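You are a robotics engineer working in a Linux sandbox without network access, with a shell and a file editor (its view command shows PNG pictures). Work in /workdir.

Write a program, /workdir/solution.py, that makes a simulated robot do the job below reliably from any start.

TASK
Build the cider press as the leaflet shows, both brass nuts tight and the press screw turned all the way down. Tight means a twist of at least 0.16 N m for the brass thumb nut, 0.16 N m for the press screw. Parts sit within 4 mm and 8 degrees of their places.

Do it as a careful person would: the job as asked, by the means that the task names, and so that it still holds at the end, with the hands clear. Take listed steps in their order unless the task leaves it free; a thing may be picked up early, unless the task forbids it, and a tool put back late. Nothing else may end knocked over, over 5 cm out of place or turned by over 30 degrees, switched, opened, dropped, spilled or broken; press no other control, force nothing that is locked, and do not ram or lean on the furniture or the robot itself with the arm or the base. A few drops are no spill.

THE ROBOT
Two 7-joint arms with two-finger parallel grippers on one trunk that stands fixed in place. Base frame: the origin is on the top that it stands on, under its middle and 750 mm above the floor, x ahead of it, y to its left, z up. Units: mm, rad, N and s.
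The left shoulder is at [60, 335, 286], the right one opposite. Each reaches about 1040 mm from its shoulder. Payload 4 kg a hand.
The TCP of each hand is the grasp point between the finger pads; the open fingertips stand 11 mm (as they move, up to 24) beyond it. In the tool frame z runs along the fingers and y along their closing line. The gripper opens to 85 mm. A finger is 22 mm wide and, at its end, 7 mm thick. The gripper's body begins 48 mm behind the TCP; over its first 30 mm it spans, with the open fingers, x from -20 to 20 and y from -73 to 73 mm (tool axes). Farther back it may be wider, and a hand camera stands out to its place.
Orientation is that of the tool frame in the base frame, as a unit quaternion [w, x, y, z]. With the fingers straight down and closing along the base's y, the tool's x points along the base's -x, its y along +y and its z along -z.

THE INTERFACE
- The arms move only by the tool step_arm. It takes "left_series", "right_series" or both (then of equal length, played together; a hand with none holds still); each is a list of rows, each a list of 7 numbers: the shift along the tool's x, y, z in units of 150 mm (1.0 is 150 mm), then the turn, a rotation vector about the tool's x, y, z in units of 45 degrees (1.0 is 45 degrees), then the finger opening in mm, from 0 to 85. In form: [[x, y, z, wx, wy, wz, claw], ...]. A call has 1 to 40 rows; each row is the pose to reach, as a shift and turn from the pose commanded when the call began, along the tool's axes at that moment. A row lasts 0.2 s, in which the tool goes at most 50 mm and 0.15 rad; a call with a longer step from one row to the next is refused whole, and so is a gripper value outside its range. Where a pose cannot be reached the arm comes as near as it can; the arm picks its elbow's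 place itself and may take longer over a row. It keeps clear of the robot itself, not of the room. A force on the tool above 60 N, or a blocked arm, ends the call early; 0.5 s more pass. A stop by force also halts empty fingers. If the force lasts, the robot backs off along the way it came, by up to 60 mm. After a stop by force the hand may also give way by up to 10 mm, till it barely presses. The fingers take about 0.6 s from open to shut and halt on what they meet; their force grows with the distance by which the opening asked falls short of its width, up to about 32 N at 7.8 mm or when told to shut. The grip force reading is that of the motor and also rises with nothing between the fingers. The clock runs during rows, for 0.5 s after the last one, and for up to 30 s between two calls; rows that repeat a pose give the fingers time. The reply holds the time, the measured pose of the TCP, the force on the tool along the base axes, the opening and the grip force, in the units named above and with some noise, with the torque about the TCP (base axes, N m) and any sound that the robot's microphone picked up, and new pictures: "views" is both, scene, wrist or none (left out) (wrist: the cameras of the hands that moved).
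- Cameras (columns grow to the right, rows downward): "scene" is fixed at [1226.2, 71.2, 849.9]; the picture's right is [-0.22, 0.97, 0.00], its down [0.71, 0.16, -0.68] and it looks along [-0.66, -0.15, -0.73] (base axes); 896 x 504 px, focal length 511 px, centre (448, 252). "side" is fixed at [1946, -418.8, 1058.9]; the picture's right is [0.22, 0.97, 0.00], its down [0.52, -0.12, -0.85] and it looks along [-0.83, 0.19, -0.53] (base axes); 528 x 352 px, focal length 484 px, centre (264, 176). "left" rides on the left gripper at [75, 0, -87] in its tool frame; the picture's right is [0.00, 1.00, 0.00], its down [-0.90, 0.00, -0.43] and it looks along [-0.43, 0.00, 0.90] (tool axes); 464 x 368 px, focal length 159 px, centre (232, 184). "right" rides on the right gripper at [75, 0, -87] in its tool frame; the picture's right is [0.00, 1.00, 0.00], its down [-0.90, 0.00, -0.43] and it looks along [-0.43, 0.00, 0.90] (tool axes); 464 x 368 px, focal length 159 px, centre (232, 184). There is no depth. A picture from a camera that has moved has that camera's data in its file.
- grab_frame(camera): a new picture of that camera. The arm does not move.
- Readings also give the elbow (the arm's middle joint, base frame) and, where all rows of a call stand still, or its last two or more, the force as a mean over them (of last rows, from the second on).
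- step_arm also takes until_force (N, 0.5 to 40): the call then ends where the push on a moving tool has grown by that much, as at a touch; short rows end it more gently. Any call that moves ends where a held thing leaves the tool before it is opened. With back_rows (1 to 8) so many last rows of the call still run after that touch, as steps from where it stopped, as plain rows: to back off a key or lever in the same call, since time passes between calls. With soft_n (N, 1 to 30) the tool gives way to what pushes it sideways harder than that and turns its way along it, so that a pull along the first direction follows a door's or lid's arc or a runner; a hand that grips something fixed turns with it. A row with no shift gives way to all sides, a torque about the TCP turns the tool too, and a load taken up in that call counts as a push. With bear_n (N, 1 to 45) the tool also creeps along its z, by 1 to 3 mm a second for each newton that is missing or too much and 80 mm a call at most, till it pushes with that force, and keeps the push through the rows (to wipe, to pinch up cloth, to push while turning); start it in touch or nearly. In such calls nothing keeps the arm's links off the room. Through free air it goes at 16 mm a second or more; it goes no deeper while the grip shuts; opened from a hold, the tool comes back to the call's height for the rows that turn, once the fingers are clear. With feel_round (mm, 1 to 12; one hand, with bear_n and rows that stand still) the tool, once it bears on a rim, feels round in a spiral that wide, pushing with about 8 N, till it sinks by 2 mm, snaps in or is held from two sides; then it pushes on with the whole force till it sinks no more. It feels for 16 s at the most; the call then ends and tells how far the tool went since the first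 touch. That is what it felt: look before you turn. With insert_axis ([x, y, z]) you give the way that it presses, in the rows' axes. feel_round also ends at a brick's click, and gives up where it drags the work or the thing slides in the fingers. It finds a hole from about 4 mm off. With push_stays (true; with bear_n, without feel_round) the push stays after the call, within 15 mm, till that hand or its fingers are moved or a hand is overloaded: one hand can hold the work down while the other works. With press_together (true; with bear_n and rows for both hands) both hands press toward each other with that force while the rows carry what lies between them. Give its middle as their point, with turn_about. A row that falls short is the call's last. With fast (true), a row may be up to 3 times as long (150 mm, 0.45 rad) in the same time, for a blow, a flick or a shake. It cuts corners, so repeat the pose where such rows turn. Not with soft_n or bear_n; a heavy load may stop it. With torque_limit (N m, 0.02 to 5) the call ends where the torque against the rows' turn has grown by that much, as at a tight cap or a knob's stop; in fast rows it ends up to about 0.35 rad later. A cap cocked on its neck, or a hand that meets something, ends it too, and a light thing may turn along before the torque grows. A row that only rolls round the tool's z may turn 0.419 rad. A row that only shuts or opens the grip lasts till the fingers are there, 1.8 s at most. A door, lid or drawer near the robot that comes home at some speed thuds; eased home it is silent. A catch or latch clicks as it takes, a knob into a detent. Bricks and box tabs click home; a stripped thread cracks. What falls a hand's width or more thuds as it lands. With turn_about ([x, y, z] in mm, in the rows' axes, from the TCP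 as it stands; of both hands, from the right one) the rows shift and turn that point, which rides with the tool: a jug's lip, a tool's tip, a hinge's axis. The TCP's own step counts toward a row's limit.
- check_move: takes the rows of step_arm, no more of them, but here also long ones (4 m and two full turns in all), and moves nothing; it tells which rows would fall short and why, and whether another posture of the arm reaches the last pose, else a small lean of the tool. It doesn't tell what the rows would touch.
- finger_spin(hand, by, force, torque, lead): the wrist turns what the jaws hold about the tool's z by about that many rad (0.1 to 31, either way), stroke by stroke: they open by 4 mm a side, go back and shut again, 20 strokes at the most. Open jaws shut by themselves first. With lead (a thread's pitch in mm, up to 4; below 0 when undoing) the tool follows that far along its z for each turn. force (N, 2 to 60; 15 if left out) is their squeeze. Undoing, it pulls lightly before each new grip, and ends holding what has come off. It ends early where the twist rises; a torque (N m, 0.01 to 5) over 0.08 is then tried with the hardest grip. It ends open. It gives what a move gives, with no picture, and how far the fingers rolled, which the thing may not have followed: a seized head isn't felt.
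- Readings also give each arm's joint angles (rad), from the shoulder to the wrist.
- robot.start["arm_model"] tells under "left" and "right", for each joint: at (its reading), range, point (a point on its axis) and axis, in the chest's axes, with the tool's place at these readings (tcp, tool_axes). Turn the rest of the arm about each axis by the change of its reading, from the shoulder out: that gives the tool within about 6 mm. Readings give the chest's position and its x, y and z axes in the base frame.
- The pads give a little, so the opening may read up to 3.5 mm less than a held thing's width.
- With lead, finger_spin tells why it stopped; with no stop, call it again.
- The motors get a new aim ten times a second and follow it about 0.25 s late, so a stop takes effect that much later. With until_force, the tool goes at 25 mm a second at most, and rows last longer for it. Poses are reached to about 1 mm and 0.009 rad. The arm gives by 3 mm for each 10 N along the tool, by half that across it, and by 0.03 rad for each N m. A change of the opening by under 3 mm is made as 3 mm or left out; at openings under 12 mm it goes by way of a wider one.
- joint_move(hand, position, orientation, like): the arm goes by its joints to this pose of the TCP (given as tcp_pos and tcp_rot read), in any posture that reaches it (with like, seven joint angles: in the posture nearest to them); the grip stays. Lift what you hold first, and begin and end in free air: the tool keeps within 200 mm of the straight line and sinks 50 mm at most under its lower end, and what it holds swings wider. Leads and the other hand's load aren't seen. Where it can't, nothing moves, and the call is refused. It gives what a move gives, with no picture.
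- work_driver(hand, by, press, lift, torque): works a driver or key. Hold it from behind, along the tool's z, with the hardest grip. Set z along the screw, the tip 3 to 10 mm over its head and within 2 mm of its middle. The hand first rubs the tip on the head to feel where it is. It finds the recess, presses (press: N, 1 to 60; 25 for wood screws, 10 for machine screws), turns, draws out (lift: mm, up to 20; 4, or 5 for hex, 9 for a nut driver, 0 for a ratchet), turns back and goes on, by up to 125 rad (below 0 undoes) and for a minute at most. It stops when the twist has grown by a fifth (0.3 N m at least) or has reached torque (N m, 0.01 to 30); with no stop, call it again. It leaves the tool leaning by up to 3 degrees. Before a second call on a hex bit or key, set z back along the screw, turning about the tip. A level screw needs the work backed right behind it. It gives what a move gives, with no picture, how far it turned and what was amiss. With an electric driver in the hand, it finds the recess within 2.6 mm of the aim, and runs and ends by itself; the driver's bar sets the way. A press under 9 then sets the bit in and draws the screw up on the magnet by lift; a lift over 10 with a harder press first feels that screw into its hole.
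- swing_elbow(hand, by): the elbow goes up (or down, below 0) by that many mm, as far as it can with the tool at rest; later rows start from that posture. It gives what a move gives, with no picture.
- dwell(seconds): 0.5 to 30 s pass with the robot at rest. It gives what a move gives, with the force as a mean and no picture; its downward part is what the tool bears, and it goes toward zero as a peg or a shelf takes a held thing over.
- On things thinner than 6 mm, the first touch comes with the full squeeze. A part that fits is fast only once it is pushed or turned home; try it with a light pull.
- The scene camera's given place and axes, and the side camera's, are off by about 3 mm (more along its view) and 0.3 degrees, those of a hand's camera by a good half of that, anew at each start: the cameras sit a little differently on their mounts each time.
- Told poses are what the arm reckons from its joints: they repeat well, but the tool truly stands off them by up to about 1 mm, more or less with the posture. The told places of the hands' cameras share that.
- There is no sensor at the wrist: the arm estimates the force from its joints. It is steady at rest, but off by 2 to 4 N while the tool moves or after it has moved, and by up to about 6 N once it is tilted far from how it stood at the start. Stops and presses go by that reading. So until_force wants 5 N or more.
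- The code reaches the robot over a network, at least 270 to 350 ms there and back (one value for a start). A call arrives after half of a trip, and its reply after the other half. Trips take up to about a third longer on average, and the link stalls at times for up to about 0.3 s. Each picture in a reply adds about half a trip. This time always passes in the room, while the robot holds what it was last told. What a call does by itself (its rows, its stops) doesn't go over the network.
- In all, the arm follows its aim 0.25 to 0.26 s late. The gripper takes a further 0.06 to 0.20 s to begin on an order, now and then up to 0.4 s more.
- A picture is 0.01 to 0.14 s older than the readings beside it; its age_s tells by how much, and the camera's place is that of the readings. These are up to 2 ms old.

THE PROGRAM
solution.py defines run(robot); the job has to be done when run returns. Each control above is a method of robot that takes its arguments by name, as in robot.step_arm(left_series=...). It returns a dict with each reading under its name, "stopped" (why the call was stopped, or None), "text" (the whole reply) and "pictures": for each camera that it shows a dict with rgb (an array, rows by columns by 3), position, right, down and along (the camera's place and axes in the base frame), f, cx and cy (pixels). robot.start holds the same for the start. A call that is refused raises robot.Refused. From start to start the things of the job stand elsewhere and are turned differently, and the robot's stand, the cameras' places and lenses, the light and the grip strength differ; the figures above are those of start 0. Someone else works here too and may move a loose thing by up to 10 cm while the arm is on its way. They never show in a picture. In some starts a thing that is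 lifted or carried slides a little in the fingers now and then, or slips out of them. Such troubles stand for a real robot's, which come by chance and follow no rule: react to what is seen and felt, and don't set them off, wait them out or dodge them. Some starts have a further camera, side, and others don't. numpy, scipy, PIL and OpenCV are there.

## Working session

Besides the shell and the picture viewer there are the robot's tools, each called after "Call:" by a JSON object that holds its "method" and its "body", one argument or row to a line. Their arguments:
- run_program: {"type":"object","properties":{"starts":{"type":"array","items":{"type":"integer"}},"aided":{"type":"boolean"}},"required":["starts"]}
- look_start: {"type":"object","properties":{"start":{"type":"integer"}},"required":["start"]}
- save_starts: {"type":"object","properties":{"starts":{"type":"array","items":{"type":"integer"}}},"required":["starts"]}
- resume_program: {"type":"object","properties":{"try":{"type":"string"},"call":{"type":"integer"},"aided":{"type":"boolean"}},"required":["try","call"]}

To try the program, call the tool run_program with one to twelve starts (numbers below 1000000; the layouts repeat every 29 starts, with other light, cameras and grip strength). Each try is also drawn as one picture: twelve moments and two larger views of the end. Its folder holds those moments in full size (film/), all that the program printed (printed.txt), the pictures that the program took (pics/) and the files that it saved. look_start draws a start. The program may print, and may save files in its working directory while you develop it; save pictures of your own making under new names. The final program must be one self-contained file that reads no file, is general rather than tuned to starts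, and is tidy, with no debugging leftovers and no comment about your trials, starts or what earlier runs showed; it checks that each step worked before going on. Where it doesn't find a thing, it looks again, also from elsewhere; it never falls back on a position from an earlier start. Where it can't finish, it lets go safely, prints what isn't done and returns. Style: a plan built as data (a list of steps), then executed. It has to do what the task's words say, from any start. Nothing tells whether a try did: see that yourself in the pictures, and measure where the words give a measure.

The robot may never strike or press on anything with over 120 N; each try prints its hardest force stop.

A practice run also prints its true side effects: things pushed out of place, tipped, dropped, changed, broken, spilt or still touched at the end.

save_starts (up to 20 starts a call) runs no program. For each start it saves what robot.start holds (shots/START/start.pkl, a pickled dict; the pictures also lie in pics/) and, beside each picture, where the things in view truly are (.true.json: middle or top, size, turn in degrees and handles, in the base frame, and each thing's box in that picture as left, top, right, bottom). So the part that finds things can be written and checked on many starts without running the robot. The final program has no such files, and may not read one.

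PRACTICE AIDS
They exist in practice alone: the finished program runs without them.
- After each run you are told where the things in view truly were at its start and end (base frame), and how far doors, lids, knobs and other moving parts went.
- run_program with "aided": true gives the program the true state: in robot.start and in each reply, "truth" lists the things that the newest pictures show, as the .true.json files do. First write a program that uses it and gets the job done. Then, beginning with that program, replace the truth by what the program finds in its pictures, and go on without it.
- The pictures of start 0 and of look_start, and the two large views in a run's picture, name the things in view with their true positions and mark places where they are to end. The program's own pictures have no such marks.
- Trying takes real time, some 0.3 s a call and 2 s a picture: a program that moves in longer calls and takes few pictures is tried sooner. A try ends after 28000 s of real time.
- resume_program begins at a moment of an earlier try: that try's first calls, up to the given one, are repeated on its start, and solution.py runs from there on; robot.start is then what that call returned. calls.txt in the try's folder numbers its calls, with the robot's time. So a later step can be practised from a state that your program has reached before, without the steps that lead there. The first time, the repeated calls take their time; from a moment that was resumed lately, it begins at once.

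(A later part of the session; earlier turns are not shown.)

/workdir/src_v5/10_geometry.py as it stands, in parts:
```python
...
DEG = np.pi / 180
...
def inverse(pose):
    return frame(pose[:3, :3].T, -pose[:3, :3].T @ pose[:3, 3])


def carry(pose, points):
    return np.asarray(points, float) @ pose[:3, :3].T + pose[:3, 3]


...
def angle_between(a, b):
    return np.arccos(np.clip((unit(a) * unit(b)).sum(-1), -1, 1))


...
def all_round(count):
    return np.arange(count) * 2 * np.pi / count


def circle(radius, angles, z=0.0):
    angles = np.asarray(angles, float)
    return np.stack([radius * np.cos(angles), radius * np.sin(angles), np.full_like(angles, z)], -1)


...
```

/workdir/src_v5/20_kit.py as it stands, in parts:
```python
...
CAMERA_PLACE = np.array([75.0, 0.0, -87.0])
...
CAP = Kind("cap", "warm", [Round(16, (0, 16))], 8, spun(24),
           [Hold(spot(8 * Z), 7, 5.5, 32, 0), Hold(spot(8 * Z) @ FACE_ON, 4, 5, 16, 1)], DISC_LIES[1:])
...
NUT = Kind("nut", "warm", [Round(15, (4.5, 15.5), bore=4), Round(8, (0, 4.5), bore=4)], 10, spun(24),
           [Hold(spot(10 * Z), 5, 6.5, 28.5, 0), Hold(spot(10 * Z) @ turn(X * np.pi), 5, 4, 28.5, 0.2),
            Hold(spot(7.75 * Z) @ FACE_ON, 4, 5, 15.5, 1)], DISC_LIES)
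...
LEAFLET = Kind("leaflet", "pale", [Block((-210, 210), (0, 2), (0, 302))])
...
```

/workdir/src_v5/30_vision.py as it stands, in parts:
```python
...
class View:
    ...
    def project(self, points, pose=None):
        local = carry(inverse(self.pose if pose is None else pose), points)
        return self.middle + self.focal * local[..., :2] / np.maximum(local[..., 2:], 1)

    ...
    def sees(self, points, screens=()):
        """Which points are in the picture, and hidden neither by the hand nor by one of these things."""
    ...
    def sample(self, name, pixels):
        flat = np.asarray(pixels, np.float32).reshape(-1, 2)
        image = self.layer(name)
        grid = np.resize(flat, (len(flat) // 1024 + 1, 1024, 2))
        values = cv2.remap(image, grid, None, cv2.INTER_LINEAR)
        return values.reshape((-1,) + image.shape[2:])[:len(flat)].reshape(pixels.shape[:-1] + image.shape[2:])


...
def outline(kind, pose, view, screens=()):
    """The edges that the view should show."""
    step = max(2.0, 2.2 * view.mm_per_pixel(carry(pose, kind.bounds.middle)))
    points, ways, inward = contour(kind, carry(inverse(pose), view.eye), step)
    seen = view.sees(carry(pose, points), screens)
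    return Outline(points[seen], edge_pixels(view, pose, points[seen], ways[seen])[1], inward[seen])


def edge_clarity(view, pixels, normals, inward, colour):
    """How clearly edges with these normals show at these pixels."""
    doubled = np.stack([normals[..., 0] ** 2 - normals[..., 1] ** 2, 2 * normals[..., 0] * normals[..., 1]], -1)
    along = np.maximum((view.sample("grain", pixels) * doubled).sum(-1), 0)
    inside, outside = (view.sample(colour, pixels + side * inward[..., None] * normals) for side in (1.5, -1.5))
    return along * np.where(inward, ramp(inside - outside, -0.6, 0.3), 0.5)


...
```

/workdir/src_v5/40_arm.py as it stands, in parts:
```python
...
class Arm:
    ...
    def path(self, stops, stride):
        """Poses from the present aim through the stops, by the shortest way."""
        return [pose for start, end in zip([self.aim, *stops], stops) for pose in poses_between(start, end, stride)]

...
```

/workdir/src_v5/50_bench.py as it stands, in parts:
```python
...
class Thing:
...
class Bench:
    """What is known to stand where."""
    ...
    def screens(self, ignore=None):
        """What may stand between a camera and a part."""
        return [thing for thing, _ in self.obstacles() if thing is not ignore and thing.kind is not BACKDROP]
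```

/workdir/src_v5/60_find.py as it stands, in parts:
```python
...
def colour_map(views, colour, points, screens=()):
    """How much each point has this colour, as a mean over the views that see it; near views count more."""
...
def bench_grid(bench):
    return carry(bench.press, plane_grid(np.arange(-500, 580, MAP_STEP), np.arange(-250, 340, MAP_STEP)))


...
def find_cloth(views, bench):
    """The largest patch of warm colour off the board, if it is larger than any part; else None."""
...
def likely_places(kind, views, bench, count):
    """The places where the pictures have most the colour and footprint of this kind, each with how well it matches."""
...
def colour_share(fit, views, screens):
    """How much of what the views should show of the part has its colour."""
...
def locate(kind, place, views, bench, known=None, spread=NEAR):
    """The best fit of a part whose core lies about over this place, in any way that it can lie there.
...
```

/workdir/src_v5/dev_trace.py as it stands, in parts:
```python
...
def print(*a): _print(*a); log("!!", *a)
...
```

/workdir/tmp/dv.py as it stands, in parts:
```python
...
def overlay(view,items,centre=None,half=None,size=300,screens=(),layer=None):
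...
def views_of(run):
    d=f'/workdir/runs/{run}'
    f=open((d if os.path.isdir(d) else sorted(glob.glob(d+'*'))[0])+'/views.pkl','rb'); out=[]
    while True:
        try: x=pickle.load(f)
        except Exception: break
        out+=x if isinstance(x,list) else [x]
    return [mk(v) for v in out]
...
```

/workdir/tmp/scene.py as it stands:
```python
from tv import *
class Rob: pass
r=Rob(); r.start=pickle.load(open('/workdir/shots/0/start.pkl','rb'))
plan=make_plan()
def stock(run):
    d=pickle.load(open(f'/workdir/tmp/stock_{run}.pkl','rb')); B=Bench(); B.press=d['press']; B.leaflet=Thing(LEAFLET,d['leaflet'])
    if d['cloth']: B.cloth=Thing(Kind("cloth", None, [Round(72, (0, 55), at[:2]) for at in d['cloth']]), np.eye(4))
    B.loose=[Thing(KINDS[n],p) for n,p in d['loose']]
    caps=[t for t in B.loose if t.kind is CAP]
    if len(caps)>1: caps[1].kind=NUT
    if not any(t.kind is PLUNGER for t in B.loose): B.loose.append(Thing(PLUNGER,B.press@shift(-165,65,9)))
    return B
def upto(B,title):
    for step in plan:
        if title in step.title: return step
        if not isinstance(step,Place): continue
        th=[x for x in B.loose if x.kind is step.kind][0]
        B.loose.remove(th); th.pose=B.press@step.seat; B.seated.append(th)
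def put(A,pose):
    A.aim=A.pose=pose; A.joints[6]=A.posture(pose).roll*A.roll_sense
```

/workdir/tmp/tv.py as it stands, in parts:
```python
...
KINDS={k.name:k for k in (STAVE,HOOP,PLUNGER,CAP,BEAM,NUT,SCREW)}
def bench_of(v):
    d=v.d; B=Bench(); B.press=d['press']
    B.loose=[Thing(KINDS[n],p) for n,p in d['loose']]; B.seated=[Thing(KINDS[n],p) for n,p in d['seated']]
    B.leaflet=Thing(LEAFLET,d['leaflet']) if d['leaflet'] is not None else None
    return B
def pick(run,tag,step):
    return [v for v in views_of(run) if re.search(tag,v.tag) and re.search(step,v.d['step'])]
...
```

```bash
cd /workdir; awk '/== put the hoop/{f=1} /== put the plunger/{f=0} f' runs/032_start31/log.txt | cut -c1-220; echo ------; awk '/== put the hoop/{f=1} /== put the plunger/{f=0} f' runs/032_start30/log.txt | cut -c1-220; echo ------; awk '/== set stave 1 /{exit} 1' runs/032_start54/log.txt | cut -c1-260;  awk '/== put the cap/{f=1} /== tighten nut 2/{f=0} f' runs/032_start54/log.txt | grep -E "==|locate|STOCK|!!" | cut -c1-220; grep -il leant runs/03[12]*/*.txt
```

```text
== put the hoop over the posts  #231 1943s
    off [-1.21  1.77 -2.  ] [3.24 7.71 6.12] [ 0.48  0.61  0.31  1.18 -0.17  1.38 -0.59]
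  locate examine 2 hoop(264.2,50.7,17.0 t0 a-16 y-0.1) 0.54 4.3s
  plan left w6 tip [ 0.  63.5  6. ] lean 0/0 ease 1.00/1.00 -> hoop(0.0,0.0,120.0 t0 a0 y0.0) 3.9s
  take_hold hoop sup 0.68 d [ 0.51 -0.22 -0.  ] [ 0.    0.   -0.02] 1
!! put the hoop over the posts: the left arm was stopped: stopped in row 7 (left hand): the force on the tool changed by as much as was asked; the commanded pose now lies on the row's line, as far along as the tool got
    off [-1.85 -0.03  0.64] [ 3.86 -1.04  4.69] [ 1.36  0.57  0.01  1.39 -0.    1.18 -0.82]
  locate leads 4 hoop(210.1,63.6,17.0 t0 a3 y-1.2) 0.59 48.4s
STOCK 187s 0 hoop(210.1,63.6,17.0 t0 a3 y-1.2) nut(214.8,-129.1,19.0 t0 a44 y5.7) cap(100.8,-165.5,13.8 t24 a-92 y-53.6) nut(374.0,-119.4,19.0 t0 a-55 y-84.9) screw(-150.6,-144.9,33.6 t91 a107 y-161.7) plunger(-165.8,64.
== put the hoop over the posts  #277 2219s
  locate examine 2 hoop(209.8,63.6,17.0 t0 a-47 y-1.3) 0.55 3.5s
  plan left w6 tip [ 0.  63.5  6. ] lean 0/0 ease 1.00/1.00 -> hoop(0.0,0.0,120.0 t0 a0 y0.0) 1.8s
  take_hold hoop sup 0.68 d [ 0.78 -0.11 -0.  ] [-0.   -0.   -0.06] 1
  width 6.1
  see_load hoop sup 0.49 d [ 0.64 -0.22  1.43] [ 1.29 -0.72 -0.52] 1
  see_load hoop sup 0.49 d [ 0.64 -0.23  1.43] [ 1.29 -0.73 -0.51] 1
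  sieve [-0.99 -0.84  0.39]
  feel touch [ -0.25  -0.59 108.9 ] left 2.9 F [-0.1, -3.0, 0.5]
  see_seated hoop sup 0.56 d [-0.79 -0.35  0.  ] [-0.85  0.28  0.04] 1
------
== put the hoop over the posts  #228 1870s
    off [ 0.56 -0.19 -2.14] [-0.52  1.93 -0.31] [ 0.19  0.76  0.21  1.41 -0.17  0.98 -0.46]
  locate examine 2 hoop(265.4,50.2,17.0 t0 a165 y-0.2) 0.25 5.6s
!! put the hoop over the posts: the hoop is no longer where it was
  locate leads 4 hoop(239.0,64.5,17.0 t0 a-123 y-179.8) 0.64 44.0s
STOCK 175s 0 hoop(239.0,64.5,17.0 t0 a-123 y-179.8) nut(298.3,-141.8,19.0 t0 a108 y63.7) nut(362.2,-130.9,19.0 t0 a-22 y-22.1) cap(174.6,-119.9,17.0 t0 a25 y-31.9) screw(-175.3,-170.1,24.7 t89 a-96 y-7.3) plunger(-165.5,
== put the hoop over the posts  #269 2091s
  locate examine 2 hoop(239.1,64.4,17.0 t0 a42 y0.2) 0.60 7.4s
  plan left w6 tip [ 0.  63.5  6. ] lean 0/0 ease 1.00/1.00 -> hoop(0.0,0.0,120.0 t0 a0 y0.0) 3.4s
  take_hold hoop sup 0.73 d [-0.07 -0.11  0.  ] [0.   0.   0.04] 1
  width 6.0
  see_load hoop sup 0.49 d [ 0.11 -0.43  0.72] [ 0.65 -0.56 -0.07] 1
  see_load hoop sup 0.49 d [ 0.11 -0.43  0.72] [ 0.64 -0.56 -0.08] 1
  sieve [ 0.2  -1.03 -0.07]
  feel touch [  0.13  -1.56 109.38] left 3.4 F [1.3, 1.3, -1.5]
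  see_seated hoop sup 0.57 d [ 0.46 -0.73  0.  ] [-0.9   0.32 -0.1 ] 1
------
FIT left [519.97 116.07   0.     0.     0.   781.75] [-0.39  1.95 -0.53  1.96  0.88  0.59]
FIT right [519.8  116.63   0.     0.     0.   783.66] [-4.08 -0.39 -3.43  0.27  2.01  2.79]
  locate leads 17 hoop(264.6,52.0,17.0 t0 a180 y-0.1) 0.55 18.9s
  locate leads 17 beam(264.5,-62.1,18.0 t0 a-42 y0.0) 0.61 17.7s
  locate leads 17 plunger(-165.4,64.9,21.0 t0 a15 y10.0) 0.61 33.5s
  locate leads 17 screw(-204.0,-90.8,33.6 t89 a151 y-120.4) 0.48 43.2s
  locate leads 17 nut(243.4,-145.1,19.0 t0 a5 y61.5) 0.59 19.1s
  locate leads 17 cap(242.0,-144.6,17.0 t0 a100 y-31.7) 0.36 14.4s
  locate leads 17 nut(138.5,-122.1,19.0 t0 a141 y-86.1) 0.35 16.2s
  locate leads 17 cap(139.8,-122.8,17.0 t0 a-53 y90.1) 0.56 16.2s
  locate leads 17 nut(345.6,71.9,23.8 t91 a-115 y49.6) 0.24 17.3s
  locate leads 17 cap(345.2,74.6,25.8 t81 a72 y4.4) 0.18 16.2s
  locate leads 17 nut(244.3,121.5,24.9 t66 a88 y114.6) 0.31 18.2s
  locate leads 17 cap(253.0,121.6,27.2 t102 a-81 y90.1) 0.24 15.6s
  locate leads 17 nut(236.3,7.2,24.3 t84 a-123 y162.8) 0.24 14.4s
  locate leads 17 cap(249.4,10.4,25.6 t85 a-85 y-89.1) 0.25 14.1s
  locate leads 17 nut(190.9,72.4,29.8 t79 a102 y39.5) 0.15 14.0s
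  locate leads 17 cap(190.1,73.2,25.8 t82 a93 y25.6) 0.16 14.2s
  locate leads 17 nut(273.9,3.0,24.6 t63 a-77 y-116.8) 0.25 11.2s
  locate leads 17 cap(272.9,6.2,26.7 t63 a-78 y-117.5) 0.22 7.3s
  locate look_closer 3 nut(254.2,126.4,27.9 t110 a87 y-46.3) 0.26 4.3s
  locate look_closer 3 cap(256.2,129.5,26.8 t81 a-93 y-27.1) 0.19 3.8s
  locate look_closer 3 nut(332.7,85.1,24.8 t107 a27 y-95.8) 0.19 3.5s
  locate look_closer 3 cap(344.2,74.0,25.7 t83 a116 y-173.9) 0.23 3.5s
  locate look_closer 3 nut(268.4,-4.1,24.7 t70 a-91 y-90.0) 0.24 3.5s
  locate look_closer 3 cap(245.4,10.9,25.7 t95 a93 y-167.4) 0.21 3.5s
  locate look_closer 3 nut(261.1,-3.8,24.9 t70 a-89 y-44.5) 0.25 3.4s
  locate look_closer 3 cap(267.6,5.8,26.6 t58 a-77 y-113.6) 0.16 4.2s
  locate look_closer 3 nut(189.9,76.0,24.9 t64 a-17 y-44.9) 0.20 4.6s
  locate look_closer 3 cap(186.7,75.3,26.7 t67 a68 y28.7) 0.18 3.7s
STOCK 823s 12 cap(139.8,-122.8,17.0 t0 a-53 y90.1) nut(243.4,-145.1,19.0 t0 a5 y61.5) screw(-204.0,-90.8,33.6 t89 a151 y-120.4) plunger(-165.4,64.9,21.0 t0 a15 y10.0) beam(264.5,-62.1,18.0 t0 a-42 y0.0) hoop(264.6,52.0,17.0 t0 a180 y-0.1) leaflet True cloth Tr
== put the cap on the plunger  #304 2475s
  locate examine 2 nut(139.5,-122.7,19.0 t0 a-50 y-34.3) 0.35 1.8s
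  locate examine 2 cap(139.9,-123.0,17.0 t0 a-19 y123.6) 0.39 2.2s
== put the beam on the posts  #328 2623s
  locate examine 2 beam(264.7,-61.7,18.0 t0 a25 y0.0) 0.46 3.9s
== put nut 1 on  #351 2788s
  locate examine 2 nut(242.6,-144.9,19.0 t0 a49 y61.5) 0.48 2.9s
  locate examine 2 nut(210.0,-49.6,19.0 t0 a50 y68.3) 0.53 3.1s
== tighten nut 1  #393 3105s
== put nut 2 on  #403 4119s
!! put nut 2 on: no nut was found
  locate leads 9 nut(408.4,-110.1,14.9 t46 a10 y-13.1) 0.30 3.3s
  locate leads 9 cap(405.8,-104.8,18.4 t56 a4 y-52.5) 0.28 3.7s
  locate leads 9 nut(-48.1,86.8,24.9 t67 a-90 y-102.6) 0.37 3.7s
  locate leads 9 cap(-41.7,91.9,26.7 t63 a-90 y-90.0) 0.29 3.3s
  locate leads 9 nut(64.6,85.4,24.7 t115 a87 y-51.8) 0.24 5.4s
  locate leads 9 cap(60.2,90.4,26.7 t63 a-98 y-60.9) 0.17 4.6s
  locate leads 9 nut(462.5,170.0,5.5 t180 a-18 y180.0) 0.00 0.4s
  locate leads 9 cap(462.5,170.0,8.0 t0 a0 y-0.0) 0.00 0.3s
  locate leads 9 nut(-186.4,-51.9,24.4 t97 a91 y-172.0) 0.23 4.9s
  locate leads 9 cap(-212.6,-55.6,46.4 t49 a180 y180.0) 0.19 6.1s
  locate look_closer 3 nut(410.0,-110.2,14.4 t46 a-0 y0.0) 0.48 3.6s
  locate look_closer 3 cap(411.9,-109.9,17.4 t19 a38 y29.9) 0.18 3.1s
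STOCK 254s 0 nut(410.0,-110.2,14.4 t46 a-0 y0.0) screw(-204.0,-90.8,33.6 t89 a151 y-120.4) leaflet True cloth True
== put nut 2 on  #441 4379s
  locate examine 2 nut(409.8,-110.0,14.3 t44 a2 y0.0) 0.48 2.3s
  locate examine 2 nut(209.7,34.0,24.1 t91 a29 y122.6) 0.42 1.9s
  locate examine 2 nut(289.8,29.4,19.0 t0 a24 y-28.9) 0.58 2.0s
```

View /workdir/runs/032_start54/film.png

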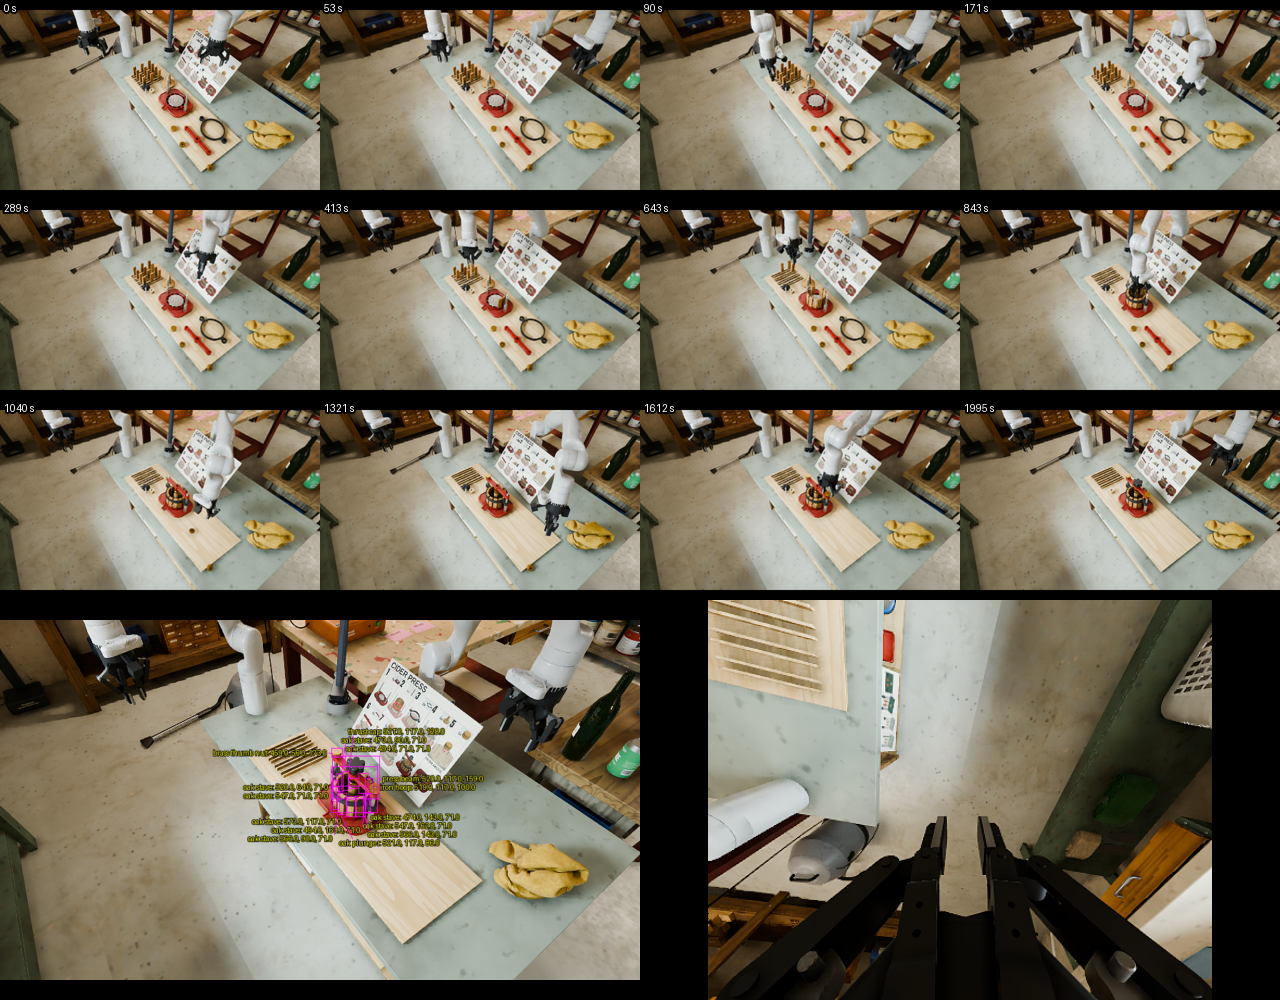

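```bash
cd /workdir/tmp && cat tv.py && cat > m54.py <<'EOF'
from scene import *
V=views_of('032_start54')
print([(i,v.tag) for i,v in enumerate(V[:14])])
S=[v for v in V[:11] if v.tag in('survey','room')]
later=[v for v in V if v.d.get('loose') and len(v.d['loose'])>=17][0].d
B=Bench(); B.press=later['press']; B.leaflet=Thing(LEAFLET,later['leaflet']); B.loose=[Thing(KINDS[n],p) for n,p in later['loose'] if n not in('nut','cap')]
B.cloth=find_cloth(S,B); print('cloth',carry(inverse(B.press),np.array([(*s.at,0) for s in B.cloth.kind.solids]))[:,:2].min(0) if hasattr(B.cloth.kind.solids[0],'at') else B.cloth.middle)
for p,m in likely_places(NUT,S,B,14): print(carry(inverse(B.press),p),round(m,2))
grid=bench_grid(B)
m=colour_map(S,'warm',grid+17*Z,B.screens())
tgt=carry(B.press,(410,-110,14))
ims=[overlay(v,[],centre=tgt,half=30,size=200) for v in S if v.sees(tgt[None])[0]]+[overlay(v,[],centre=tgt,half=30,size=200,layer='warm') for v in S if v.sees(tgt[None])[0]]
top=cv2.resize((np.dstack([m.T[::-1]]*3)*255).astype('u1'),None,fx=3,fy=3)
n=len(ims)//2; rows=np.vstack([np.hstack(ims[:n]),np.hstack(ims[n:])])
W=max(top.shape[1],rows.shape[1]); pad=lambda a: np.pad(a,((0,0),(0,W-a.shape[1]),(0,0)))
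Image.fromarray(np.vstack([pad(top),pad(rows)])).save('m54.png')
EOF
OMP_NUM_THREADS=1 timeout 500 python -u m54.py
```

```text
# usage: tv.py RUN TAGREGEX STEPREGEX [half] : shows traced views with the believed things drawn
from dv import *
import re
KINDS={k.name:k for k in (STAVE,HOOP,PLUNGER,CAP,BEAM,NUT,SCREW)}
def bench_of(v):
    d=v.d; B=Bench(); B.press=d['press']
    B.loose=[Thing(KINDS[n],p) for n,p in d['loose']]; B.seated=[Thing(KINDS[n],p) for n,p in d['seated']]
    B.leaflet=Thing(LEAFLET,d['leaflet']) if d['leaflet'] is not None else None
    return B
def pick(run,tag,step):
    return [v for v in views_of(run) if re.search(tag,v.tag) and re.search(step,v.d['step'])]
if __name__=='__main__':
    V=pick(*sys.argv[1:4]); ims=[]
    for v in V:
        im=np.clip(v.rgb,0,255).astype('u1')
        ims.append(Image.fromarray(im))
    cols=2 if len(ims)<=4 else 3 if len(ims)<=9 else 4 if len(ims)<=16 else 6
    w=1480//cols
    sheet([i.resize((w,int(i.height*w/i.width)),Image.LANCZOS) for i in ims],cols,'/workdir/tmp/a.png',["%s %s #%d"%(v.tag,v.d['step'][-12:],v.d['call']) for v in V])
[(0, 'survey'), (1, 'survey'), (2, 'survey'), (3, 'survey'), (4, 'survey'), (5, 'survey'), (6, 'survey'), (7, 'survey'), (8, 'survey'), (9, 'room'), (10, 'room'), (11, 'look_closer'), (12, 'look_closer'), (13, 'look_closer')]
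cloth [650.79 645.36  27.5 ]
[ 245.5 -141.5    0. ] 0.69
[347.   75.5   0. ] 0.53
[ 140.5 -117.     0. ] 0.53
[242.    5.5   0. ] 0.46
[189.5  75.5   0. ] 0.46
[ 406.5 -106.5    0. ] 0.46
[287.5   5.5   0. ] 0.46
[-164.   117.5    0. ] 0.44
[242. 121.   0.] 0.43
[273.5 -36.5   0. ] 0.42
[-192.   -57.5    0. ] 0.42
[301.5 117.5   0. ] 0.42
[235.  -43.5   0. ] 0.4
[-6.5 89.5  0. ] 0.38
```

View /workdir/tmp/m54.png

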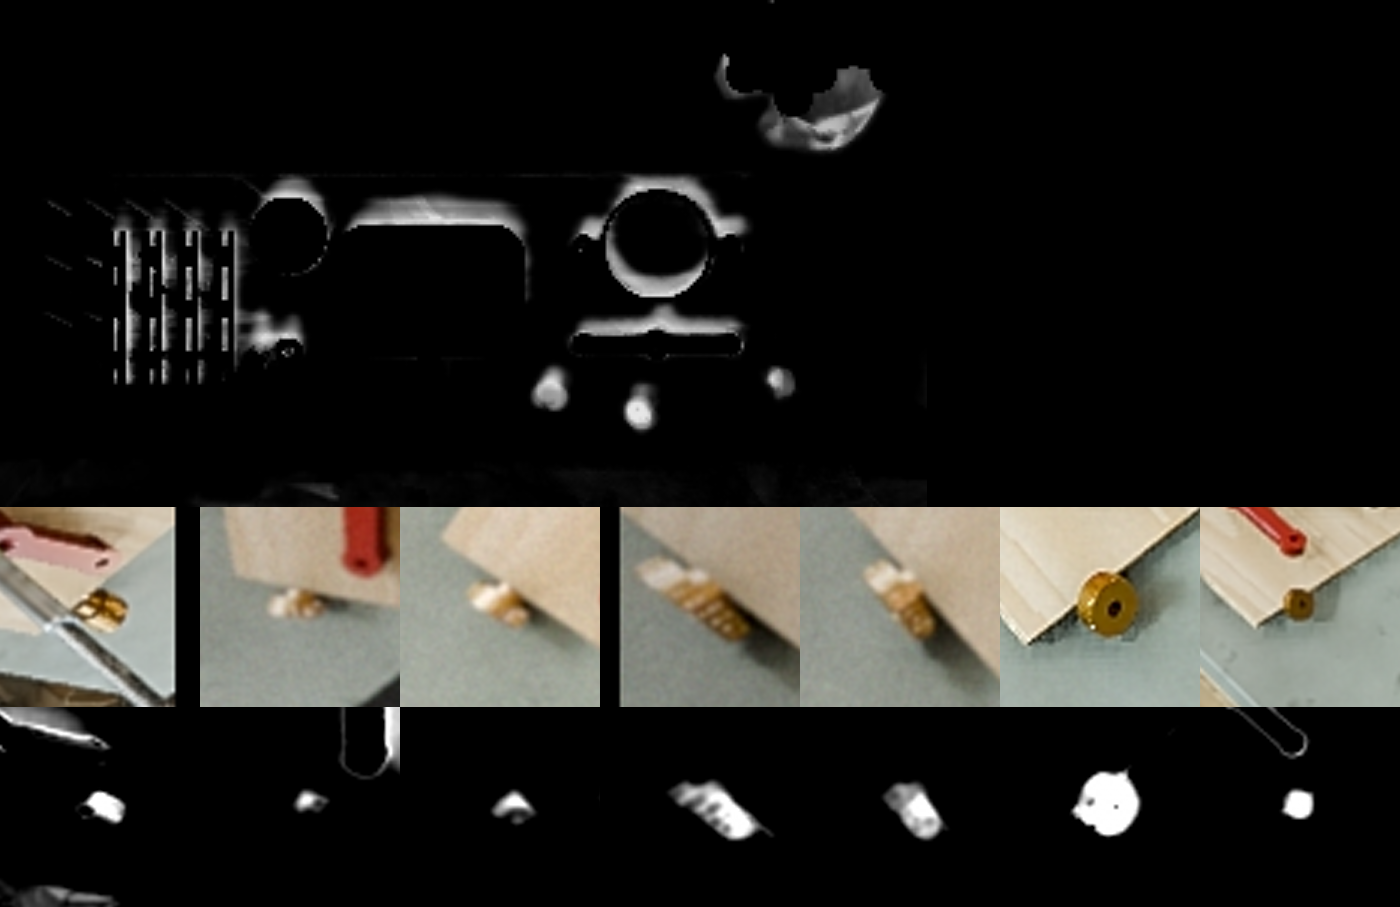

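```bash
cd /workdir && for d in runs/02[378]_* runs/03[12]_*; do echo "$(basename $d): $(awk '/== put the cap/{f=1} /== put the beam/{f=0} f' $d/log.txt | grep 'locate examine' | sed -E 's/.*examine 2 ([a-z]+)\(.* t([0-9]+) .*\) ([0-9.]+) .*/\1 t\2 \3/' | tr '\n' ' ')"; done; cd tmp; cat > c54.py <<'EOF'
from scene import *
ims=[]
for run in sys.argv[1:]:
    V=pick(run,'examine','cap')[:2]; B=bench_of(V[0]); th=min([t for t in B.loose if t.kind in (CAP,NUT)],key=lambda t:t.kind is not CAP)
    F=[locate(k,th.core,V,B,th) for k in (CAP,NUT)]; print(run,[(f.kind.name,round(f.support,2),round(colour_share(f,V,B.screens(th)),2)) for f in F])
    ims.append(np.hstack([overlay(v,it,centre=th.core,half=28,size=240) for v in V for it in ([],[(CAP,F[0].pose)],[(NUT,F[1].pose)])]))
Image.fromarray(np.vstack(ims)).save('a.png')
EOF
OMP_NUM_THREADS=1 python c54.py 032_start54 032_start34 032_start31 031_start22
```

```text
023_start58: nut t28 0.32 cap t0 0.53 
023_start62: nut t0 0.44 cap t0 0.67 
023_start64: nut t0 0.44 cap t0 0.48 
023_start65: nut t28 0.44 cap t31 0.66 
023_start67: nut t14 0.38 cap t0 0.46 
023_start68: nut t0 0.31 cap t0 0.45 
027_start11: nut t0 0.30 cap t0 0.62 
027_start12: nut t60 0.33 cap t68 0.28 nut t0 0.59 cap t0 0.31 nut t0 0.64 cap t0 0.39 nut t0 0.45 cap t0 0.58 
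027_start13: nut t0 0.35 cap t0 0.54 
027_start19: nut t38 0.25 cap t26 0.64 
027_start23: nut t0 0.38 cap t0 0.53 
027_start75: nut t28 0.41 cap t29 0.69 
028_start14: nut t0 0.32 cap t0 0.44 
028_start15: nut t28 0.31 cap t30 0.62 
028_start16: nut t30 0.19 cap t26 0.38 
028_start18: nut t19 0.43 cap t21 0.68 
028_start20: nut t0 0.40 cap t0 0.50 
028_start26: nut t0 0.41 cap t0 0.61 
031_start21: nut t27 0.38 cap t0 0.65 
031_start22: nut t0 0.39 cap t0 0.51 
031_start25: 
031_start27: nut t21 0.41 cap t0 0.66 
031_start28: nut t0 0.42 cap t0 0.55 
031_start53: nut t28 0.43 cap t30 0.53 
032_start30: nut t22 0.38 cap t0 0.55 
032_start31: nut t22 0.38 cap t24 0.66 
032_start32: nut t0 0.34 cap t0 0.64 
032_start34: nut t21 0.42 cap t24 0.70 
032_start37: nut t23 0.36 cap t0 0.44 
032_start54: nut t0 0.35 cap t0 0.39 
032_start54 [('cap', np.float64(0.39), np.float64(0.42)), ('nut', np.float64(0.35), np.float64(0.54))]
032_start34 [('cap', np.float64(0.7), np.float64(0.52)), ('nut', np.float64(0.42), np.float64(0.63))]
032_start31 [('cap', np.float64(0.66), np.float64(0.52)), ('nut', np.float64(0.38), np.float64(0.57))]
031_start22 [('cap', np.float64(0.51), np.float64(0.87)), ('nut', np.float64(0.39), np.float64(0.91))]
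```

View /workdir/tmp/a.png

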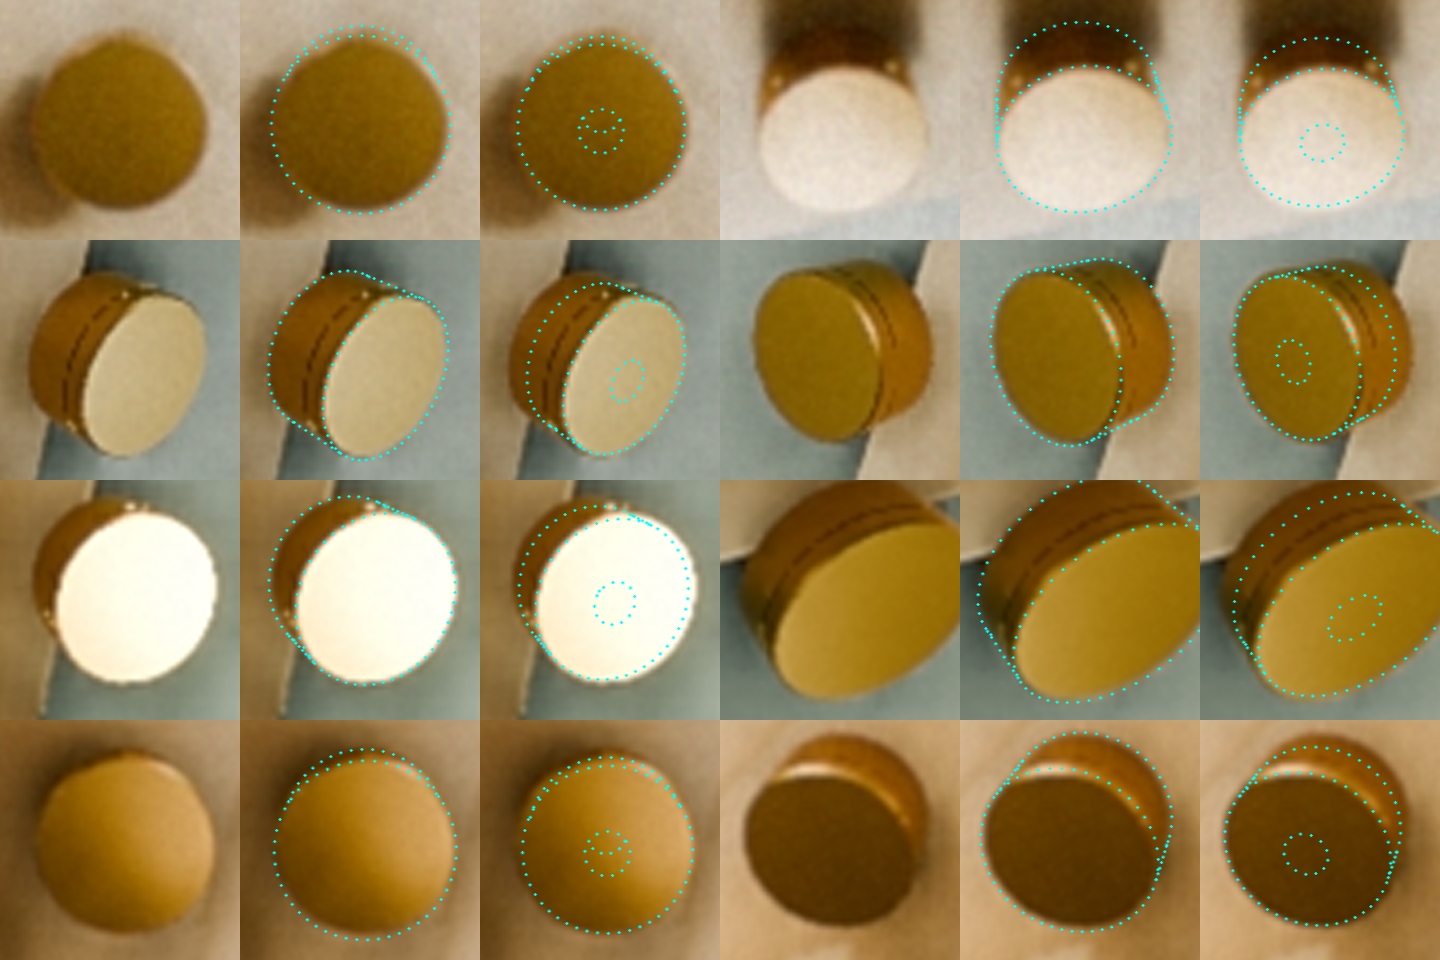

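```bash
cd /workdir/tmp; cat > bore.py <<'EOF'
from scene import *
def measure(fit,views,screens):
    vals=[np.zeros(0)]; 
    for view in views:
        edges=outline(fit.kind,fit.pose,view,screens)
        if len(edges.points)<6: continue
        hole=np.hypot(*edges.points[:,:2].T)<5
        vals.append(edge_clarity(view,view.project(carry(fit.pose,edges.points)),edges.normals,0*edges.inward,'warm')[hole]*2)
    v=np.concatenate(vals)
    c=[]
    for view in views:
        eye=carry(inverse(fit.pose),view.eye); z=15.5 if eye[2]>0 else 0
        pts=carry(fit.pose,np.concatenate([circle(r,all_round(8),z) for r in (1.5,3,5.5)]))
        s=view.sample('smooth',view.project(pts)).sum(-1); c.append(s.std()/(s.mean()+30))
    return len(v),(v.mean() if len(v) else -1),max(c)
runs=[p.split('/')[-2] for p in sorted(glob.glob('/workdir/runs/0[23][1278]_*/views.pkl')) if os.path.getsize(p)>1e6 and p.split('/')[-2]>'027']
for run in runs[int(sys.argv[1])::2]:
    V=pick(run,'examine','cap|nut'); out=[]
    for a,b in zip(V[::2],V[1::2]):
        B=bench_of(a); L=[t for t in B.loose if t.kind in (CAP,NUT)]
        th=min(L,key=lambda t:sum(np.linalg.norm(v.eye-t.core) for v in (a,b)))
        th=min(L,key=lambda t:sum(min(angle_between(carry(inverse(v.hand[0]),t.core)-CAMERA_PLACE,np.array(s)) for s in ((-.25,0,1),(-.15,.5,1),(-.15,-.5,1))) for v in (a,b)))
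        F=[locate(k,th.core,[a,b],B,th) for k in (NUT,CAP)]
        out.append('%s t%.0f n%.2f c%.2f [%d %.2f %.2f]'%(('CAP' if 'cap' in a.d['step'] else 'nut'),angle_between(F[0].pose[:3,2],Z)/DEG,F[0].support,F[1].support,*measure(F[0],[a,b],B.screens(th))))
    print(run,' | '.join(out))
EOF
(OMP_NUM_THREADS=1 timeout 560 python -u bore.py 0 > b0.txt 2>&1 & OMP_NUM_THREADS=1 timeout 560 python -u bore.py 1 > b1.txt 2>&1; wait); cat b0.txt b1.txt
```

```text
027_start11 CAP t0 n0.30 c0.62 [27 0.01 0.04] | nut t0 n0.60 c0.41 [30 0.89 0.99] | nut t0 n0.66 c0.34 [32 0.79 0.95] | nut t0 n0.53 c0.38 [30 0.80 0.88] | nut t0 n0.53 c0.33 [32 0.82 1.04]
027_start19 CAP t38 n0.25 c0.64 [28 0.03 0.02] | nut t0 n0.68 c0.28 [29 0.91 0.73] | nut t0 n0.61 c0.55 [33 0.85 0.76] | nut t0 n0.52 c0.32 [32 0.80 0.80]
028_start14 CAP t0 n0.32 c0.44 [26 0.08 0.21] | nut t41 n0.51 c0.27 [26 0.78 0.68] | nut t36 n0.64 c0.30 [28 0.92 0.70] | nut t0 n0.55 c0.25 [33 0.83 0.87] | nut t0 n0.62 c0.26 [33 0.84 0.96]
028_start16 CAP t30 n0.19 c0.38 [32 0.13 0.16] | nut t0 n0.44 c0.00 [28 0.85 0.86] | nut t15 n0.41 c0.33 [33 0.49 0.72]
031_start21 CAP t27 n0.38 c0.65 [30 0.04 0.07] | nut t0 n0.72 c0.33 [33 0.81 0.93] | nut t0 n0.57 c0.40 [31 0.80 0.80] | nut t0 n0.66 c0.34 [33 0.78 0.93]
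031_start27 CAP t21 n0.41 c0.66 [33 0.01 0.06] | nut t0 n0.66 c0.33 [30 0.89 0.99] | nut t0 n0.58 c0.38 [32 0.84 0.88] | nut t0 n0.59 c0.38 [30 0.84 0.67] | nut t0 n0.55 c0.29 [32 0.83 0.88] | nut t0 n0.59 c0.31 [33 0.84 0.88]
031_start53 CAP t28 n0.43 c0.53 [30 0.00 0.02] | nut t36 n0.46 c0.32 [24 0.91 0.83] | nut t0 n0.61 c0.30 [33 0.84 1.00] | nut t180 n0.43 c0.26 [32 0.63 0.92] | nut t91 n0.41 c0.22 [17 0.35 0.24] | nut t0 n0.52 c0.37 [33 0.82 0.90] | nut t0 n0.51 c0.27 [30 0.85 0.75] | nut t0 n0.56 c0.32 [31 0.84 0.92]
032_start31 CAP t22 n0.38 c0.66 [27 0.01 0.05] | nut t0 n0.64 c0.30 [29 0.93 0.94] | nut t0 n0.54 c0.31 [34 0.78 0.81] | nut t0 n0.48 c0.29 [32 0.77 0.66] | nut t0 n0.60 c0.27 [33 0.85 0.86]
032_start34 CAP t21 n0.42 c0.70 [26 0.01 0.01] | nut t52 n0.60 c0.29 [24 0.75 0.68] | nut t0 n0.72 c0.35 [32 0.86 1.00] | nut t0 n0.67 c0.32 [31 0.85 0.90] | nut t0 n0.55 c0.36 [33 0.81 0.82]
032_start54 CAP t0 n0.35 c0.39 [32 0.02 0.04] | nut t0 n0.48 c0.29 [30 0.86 0.69] | nut t0 n0.53 c0.26 [32 0.78 0.75] | nut t44 n0.48 c0.20 [26 0.57 0.66] | nut t91 n0.42 c0.24 [25 0.48 0.41] | nut t0 n0.58 c0.26 [32 0.85 0.89]
027_start13 CAP t0 n0.35 c0.54 [26 0.07 0.38] | nut t0 n0.51 c0.27 [31 0.82 0.83] | nut t103 n0.19 c0.20 [24 0.52 0.06] | nut t0 n0.61 c0.27 [32 0.82 0.92]
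027_start23 CAP t0 n0.38 c0.53 [32 0.01 0.04] | nut t0 n0.52 c0.33 [28 0.95 0.72] | nut t0 n0.58 c0.31 [31 0.81 0.79] | nut t0 n0.59 c0.28 [31 0.82 0.85] | nut t0 n0.55 c0.26 [28 0.95 0.80]
028_start15 CAP t28 n0.31 c0.62 [28 0.00 0.02] | nut t0 n0.62 c0.30 [29 0.92 0.85] | nut t0 n0.60 c0.30 [32 0.82 0.78] | nut t0 n0.58 c0.00 [29 0.94 0.87] | nut t0 n0.59 c0.00 [32 0.82 0.85]
028_start26 CAP t0 n0.41 c0.61 [33 0.02 0.07] | nut t0 n0.66 c0.37 [31 0.85 0.82] | nut t0 n0.61 c0.34 [32 0.85 0.90] | nut t11 n0.64 c0.27 [26 0.93 0.80] | nut t0 n0.64 c0.33 [32 0.85 0.95]
031_start22 CAP t0 n0.39 c0.51 [31 0.07 0.15] | nut t0 n0.59 c0.35 [31 0.87 0.78] | nut t0 n0.70 c0.00 [32 0.79 0.83] | nut t0 n0.63 c0.55 [32 0.76 0.71] | nut t0 n0.67 c0.00 [32 0.74 0.85]
031_start28 CAP t0 n0.42 c0.55 [31 0.07 0.13] | nut t34 n0.62 c0.26 [26 0.90 0.82] | nut t0 n0.61 c0.32 [33 0.83 0.96] | nut t0 n0.52 c0.28 [29 0.92 0.99]
032_start30 CAP t22 n0.38 c0.55 [33 0.03 0.05] | nut t0 n0.69 c0.39 [28 0.94 0.97] | nut t0 n0.66 c0.28 [32 0.78 0.84] | nut t0 n0.60 c0.37 [30 0.86 0.94] | nut t0 n0.67 c0.26 [34 0.74 0.87]
032_start32 CAP t0 n0.34 c0.64 [26 0.01 0.03] | nut t0 n0.57 c0.29 [32 0.86 0.78] | nut t0 n0.69 c0.33 [32 0.78 0.86] | nut t0 n0.57 c0.32 [31 0.77 0.93]
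032_start37 CAP t23 n0.36 c0.44 [32 0.11 0.07] | nut t0 n0.46 c0.37 [32 0.79 0.64] | nut t0 n0.48 c0.25 [33 0.75 0.76] | nut t8 n0.51 c0.32 [28 0.81 0.56] | nut t0 n0.40 c0.25 [32 0.63 0.75]
```

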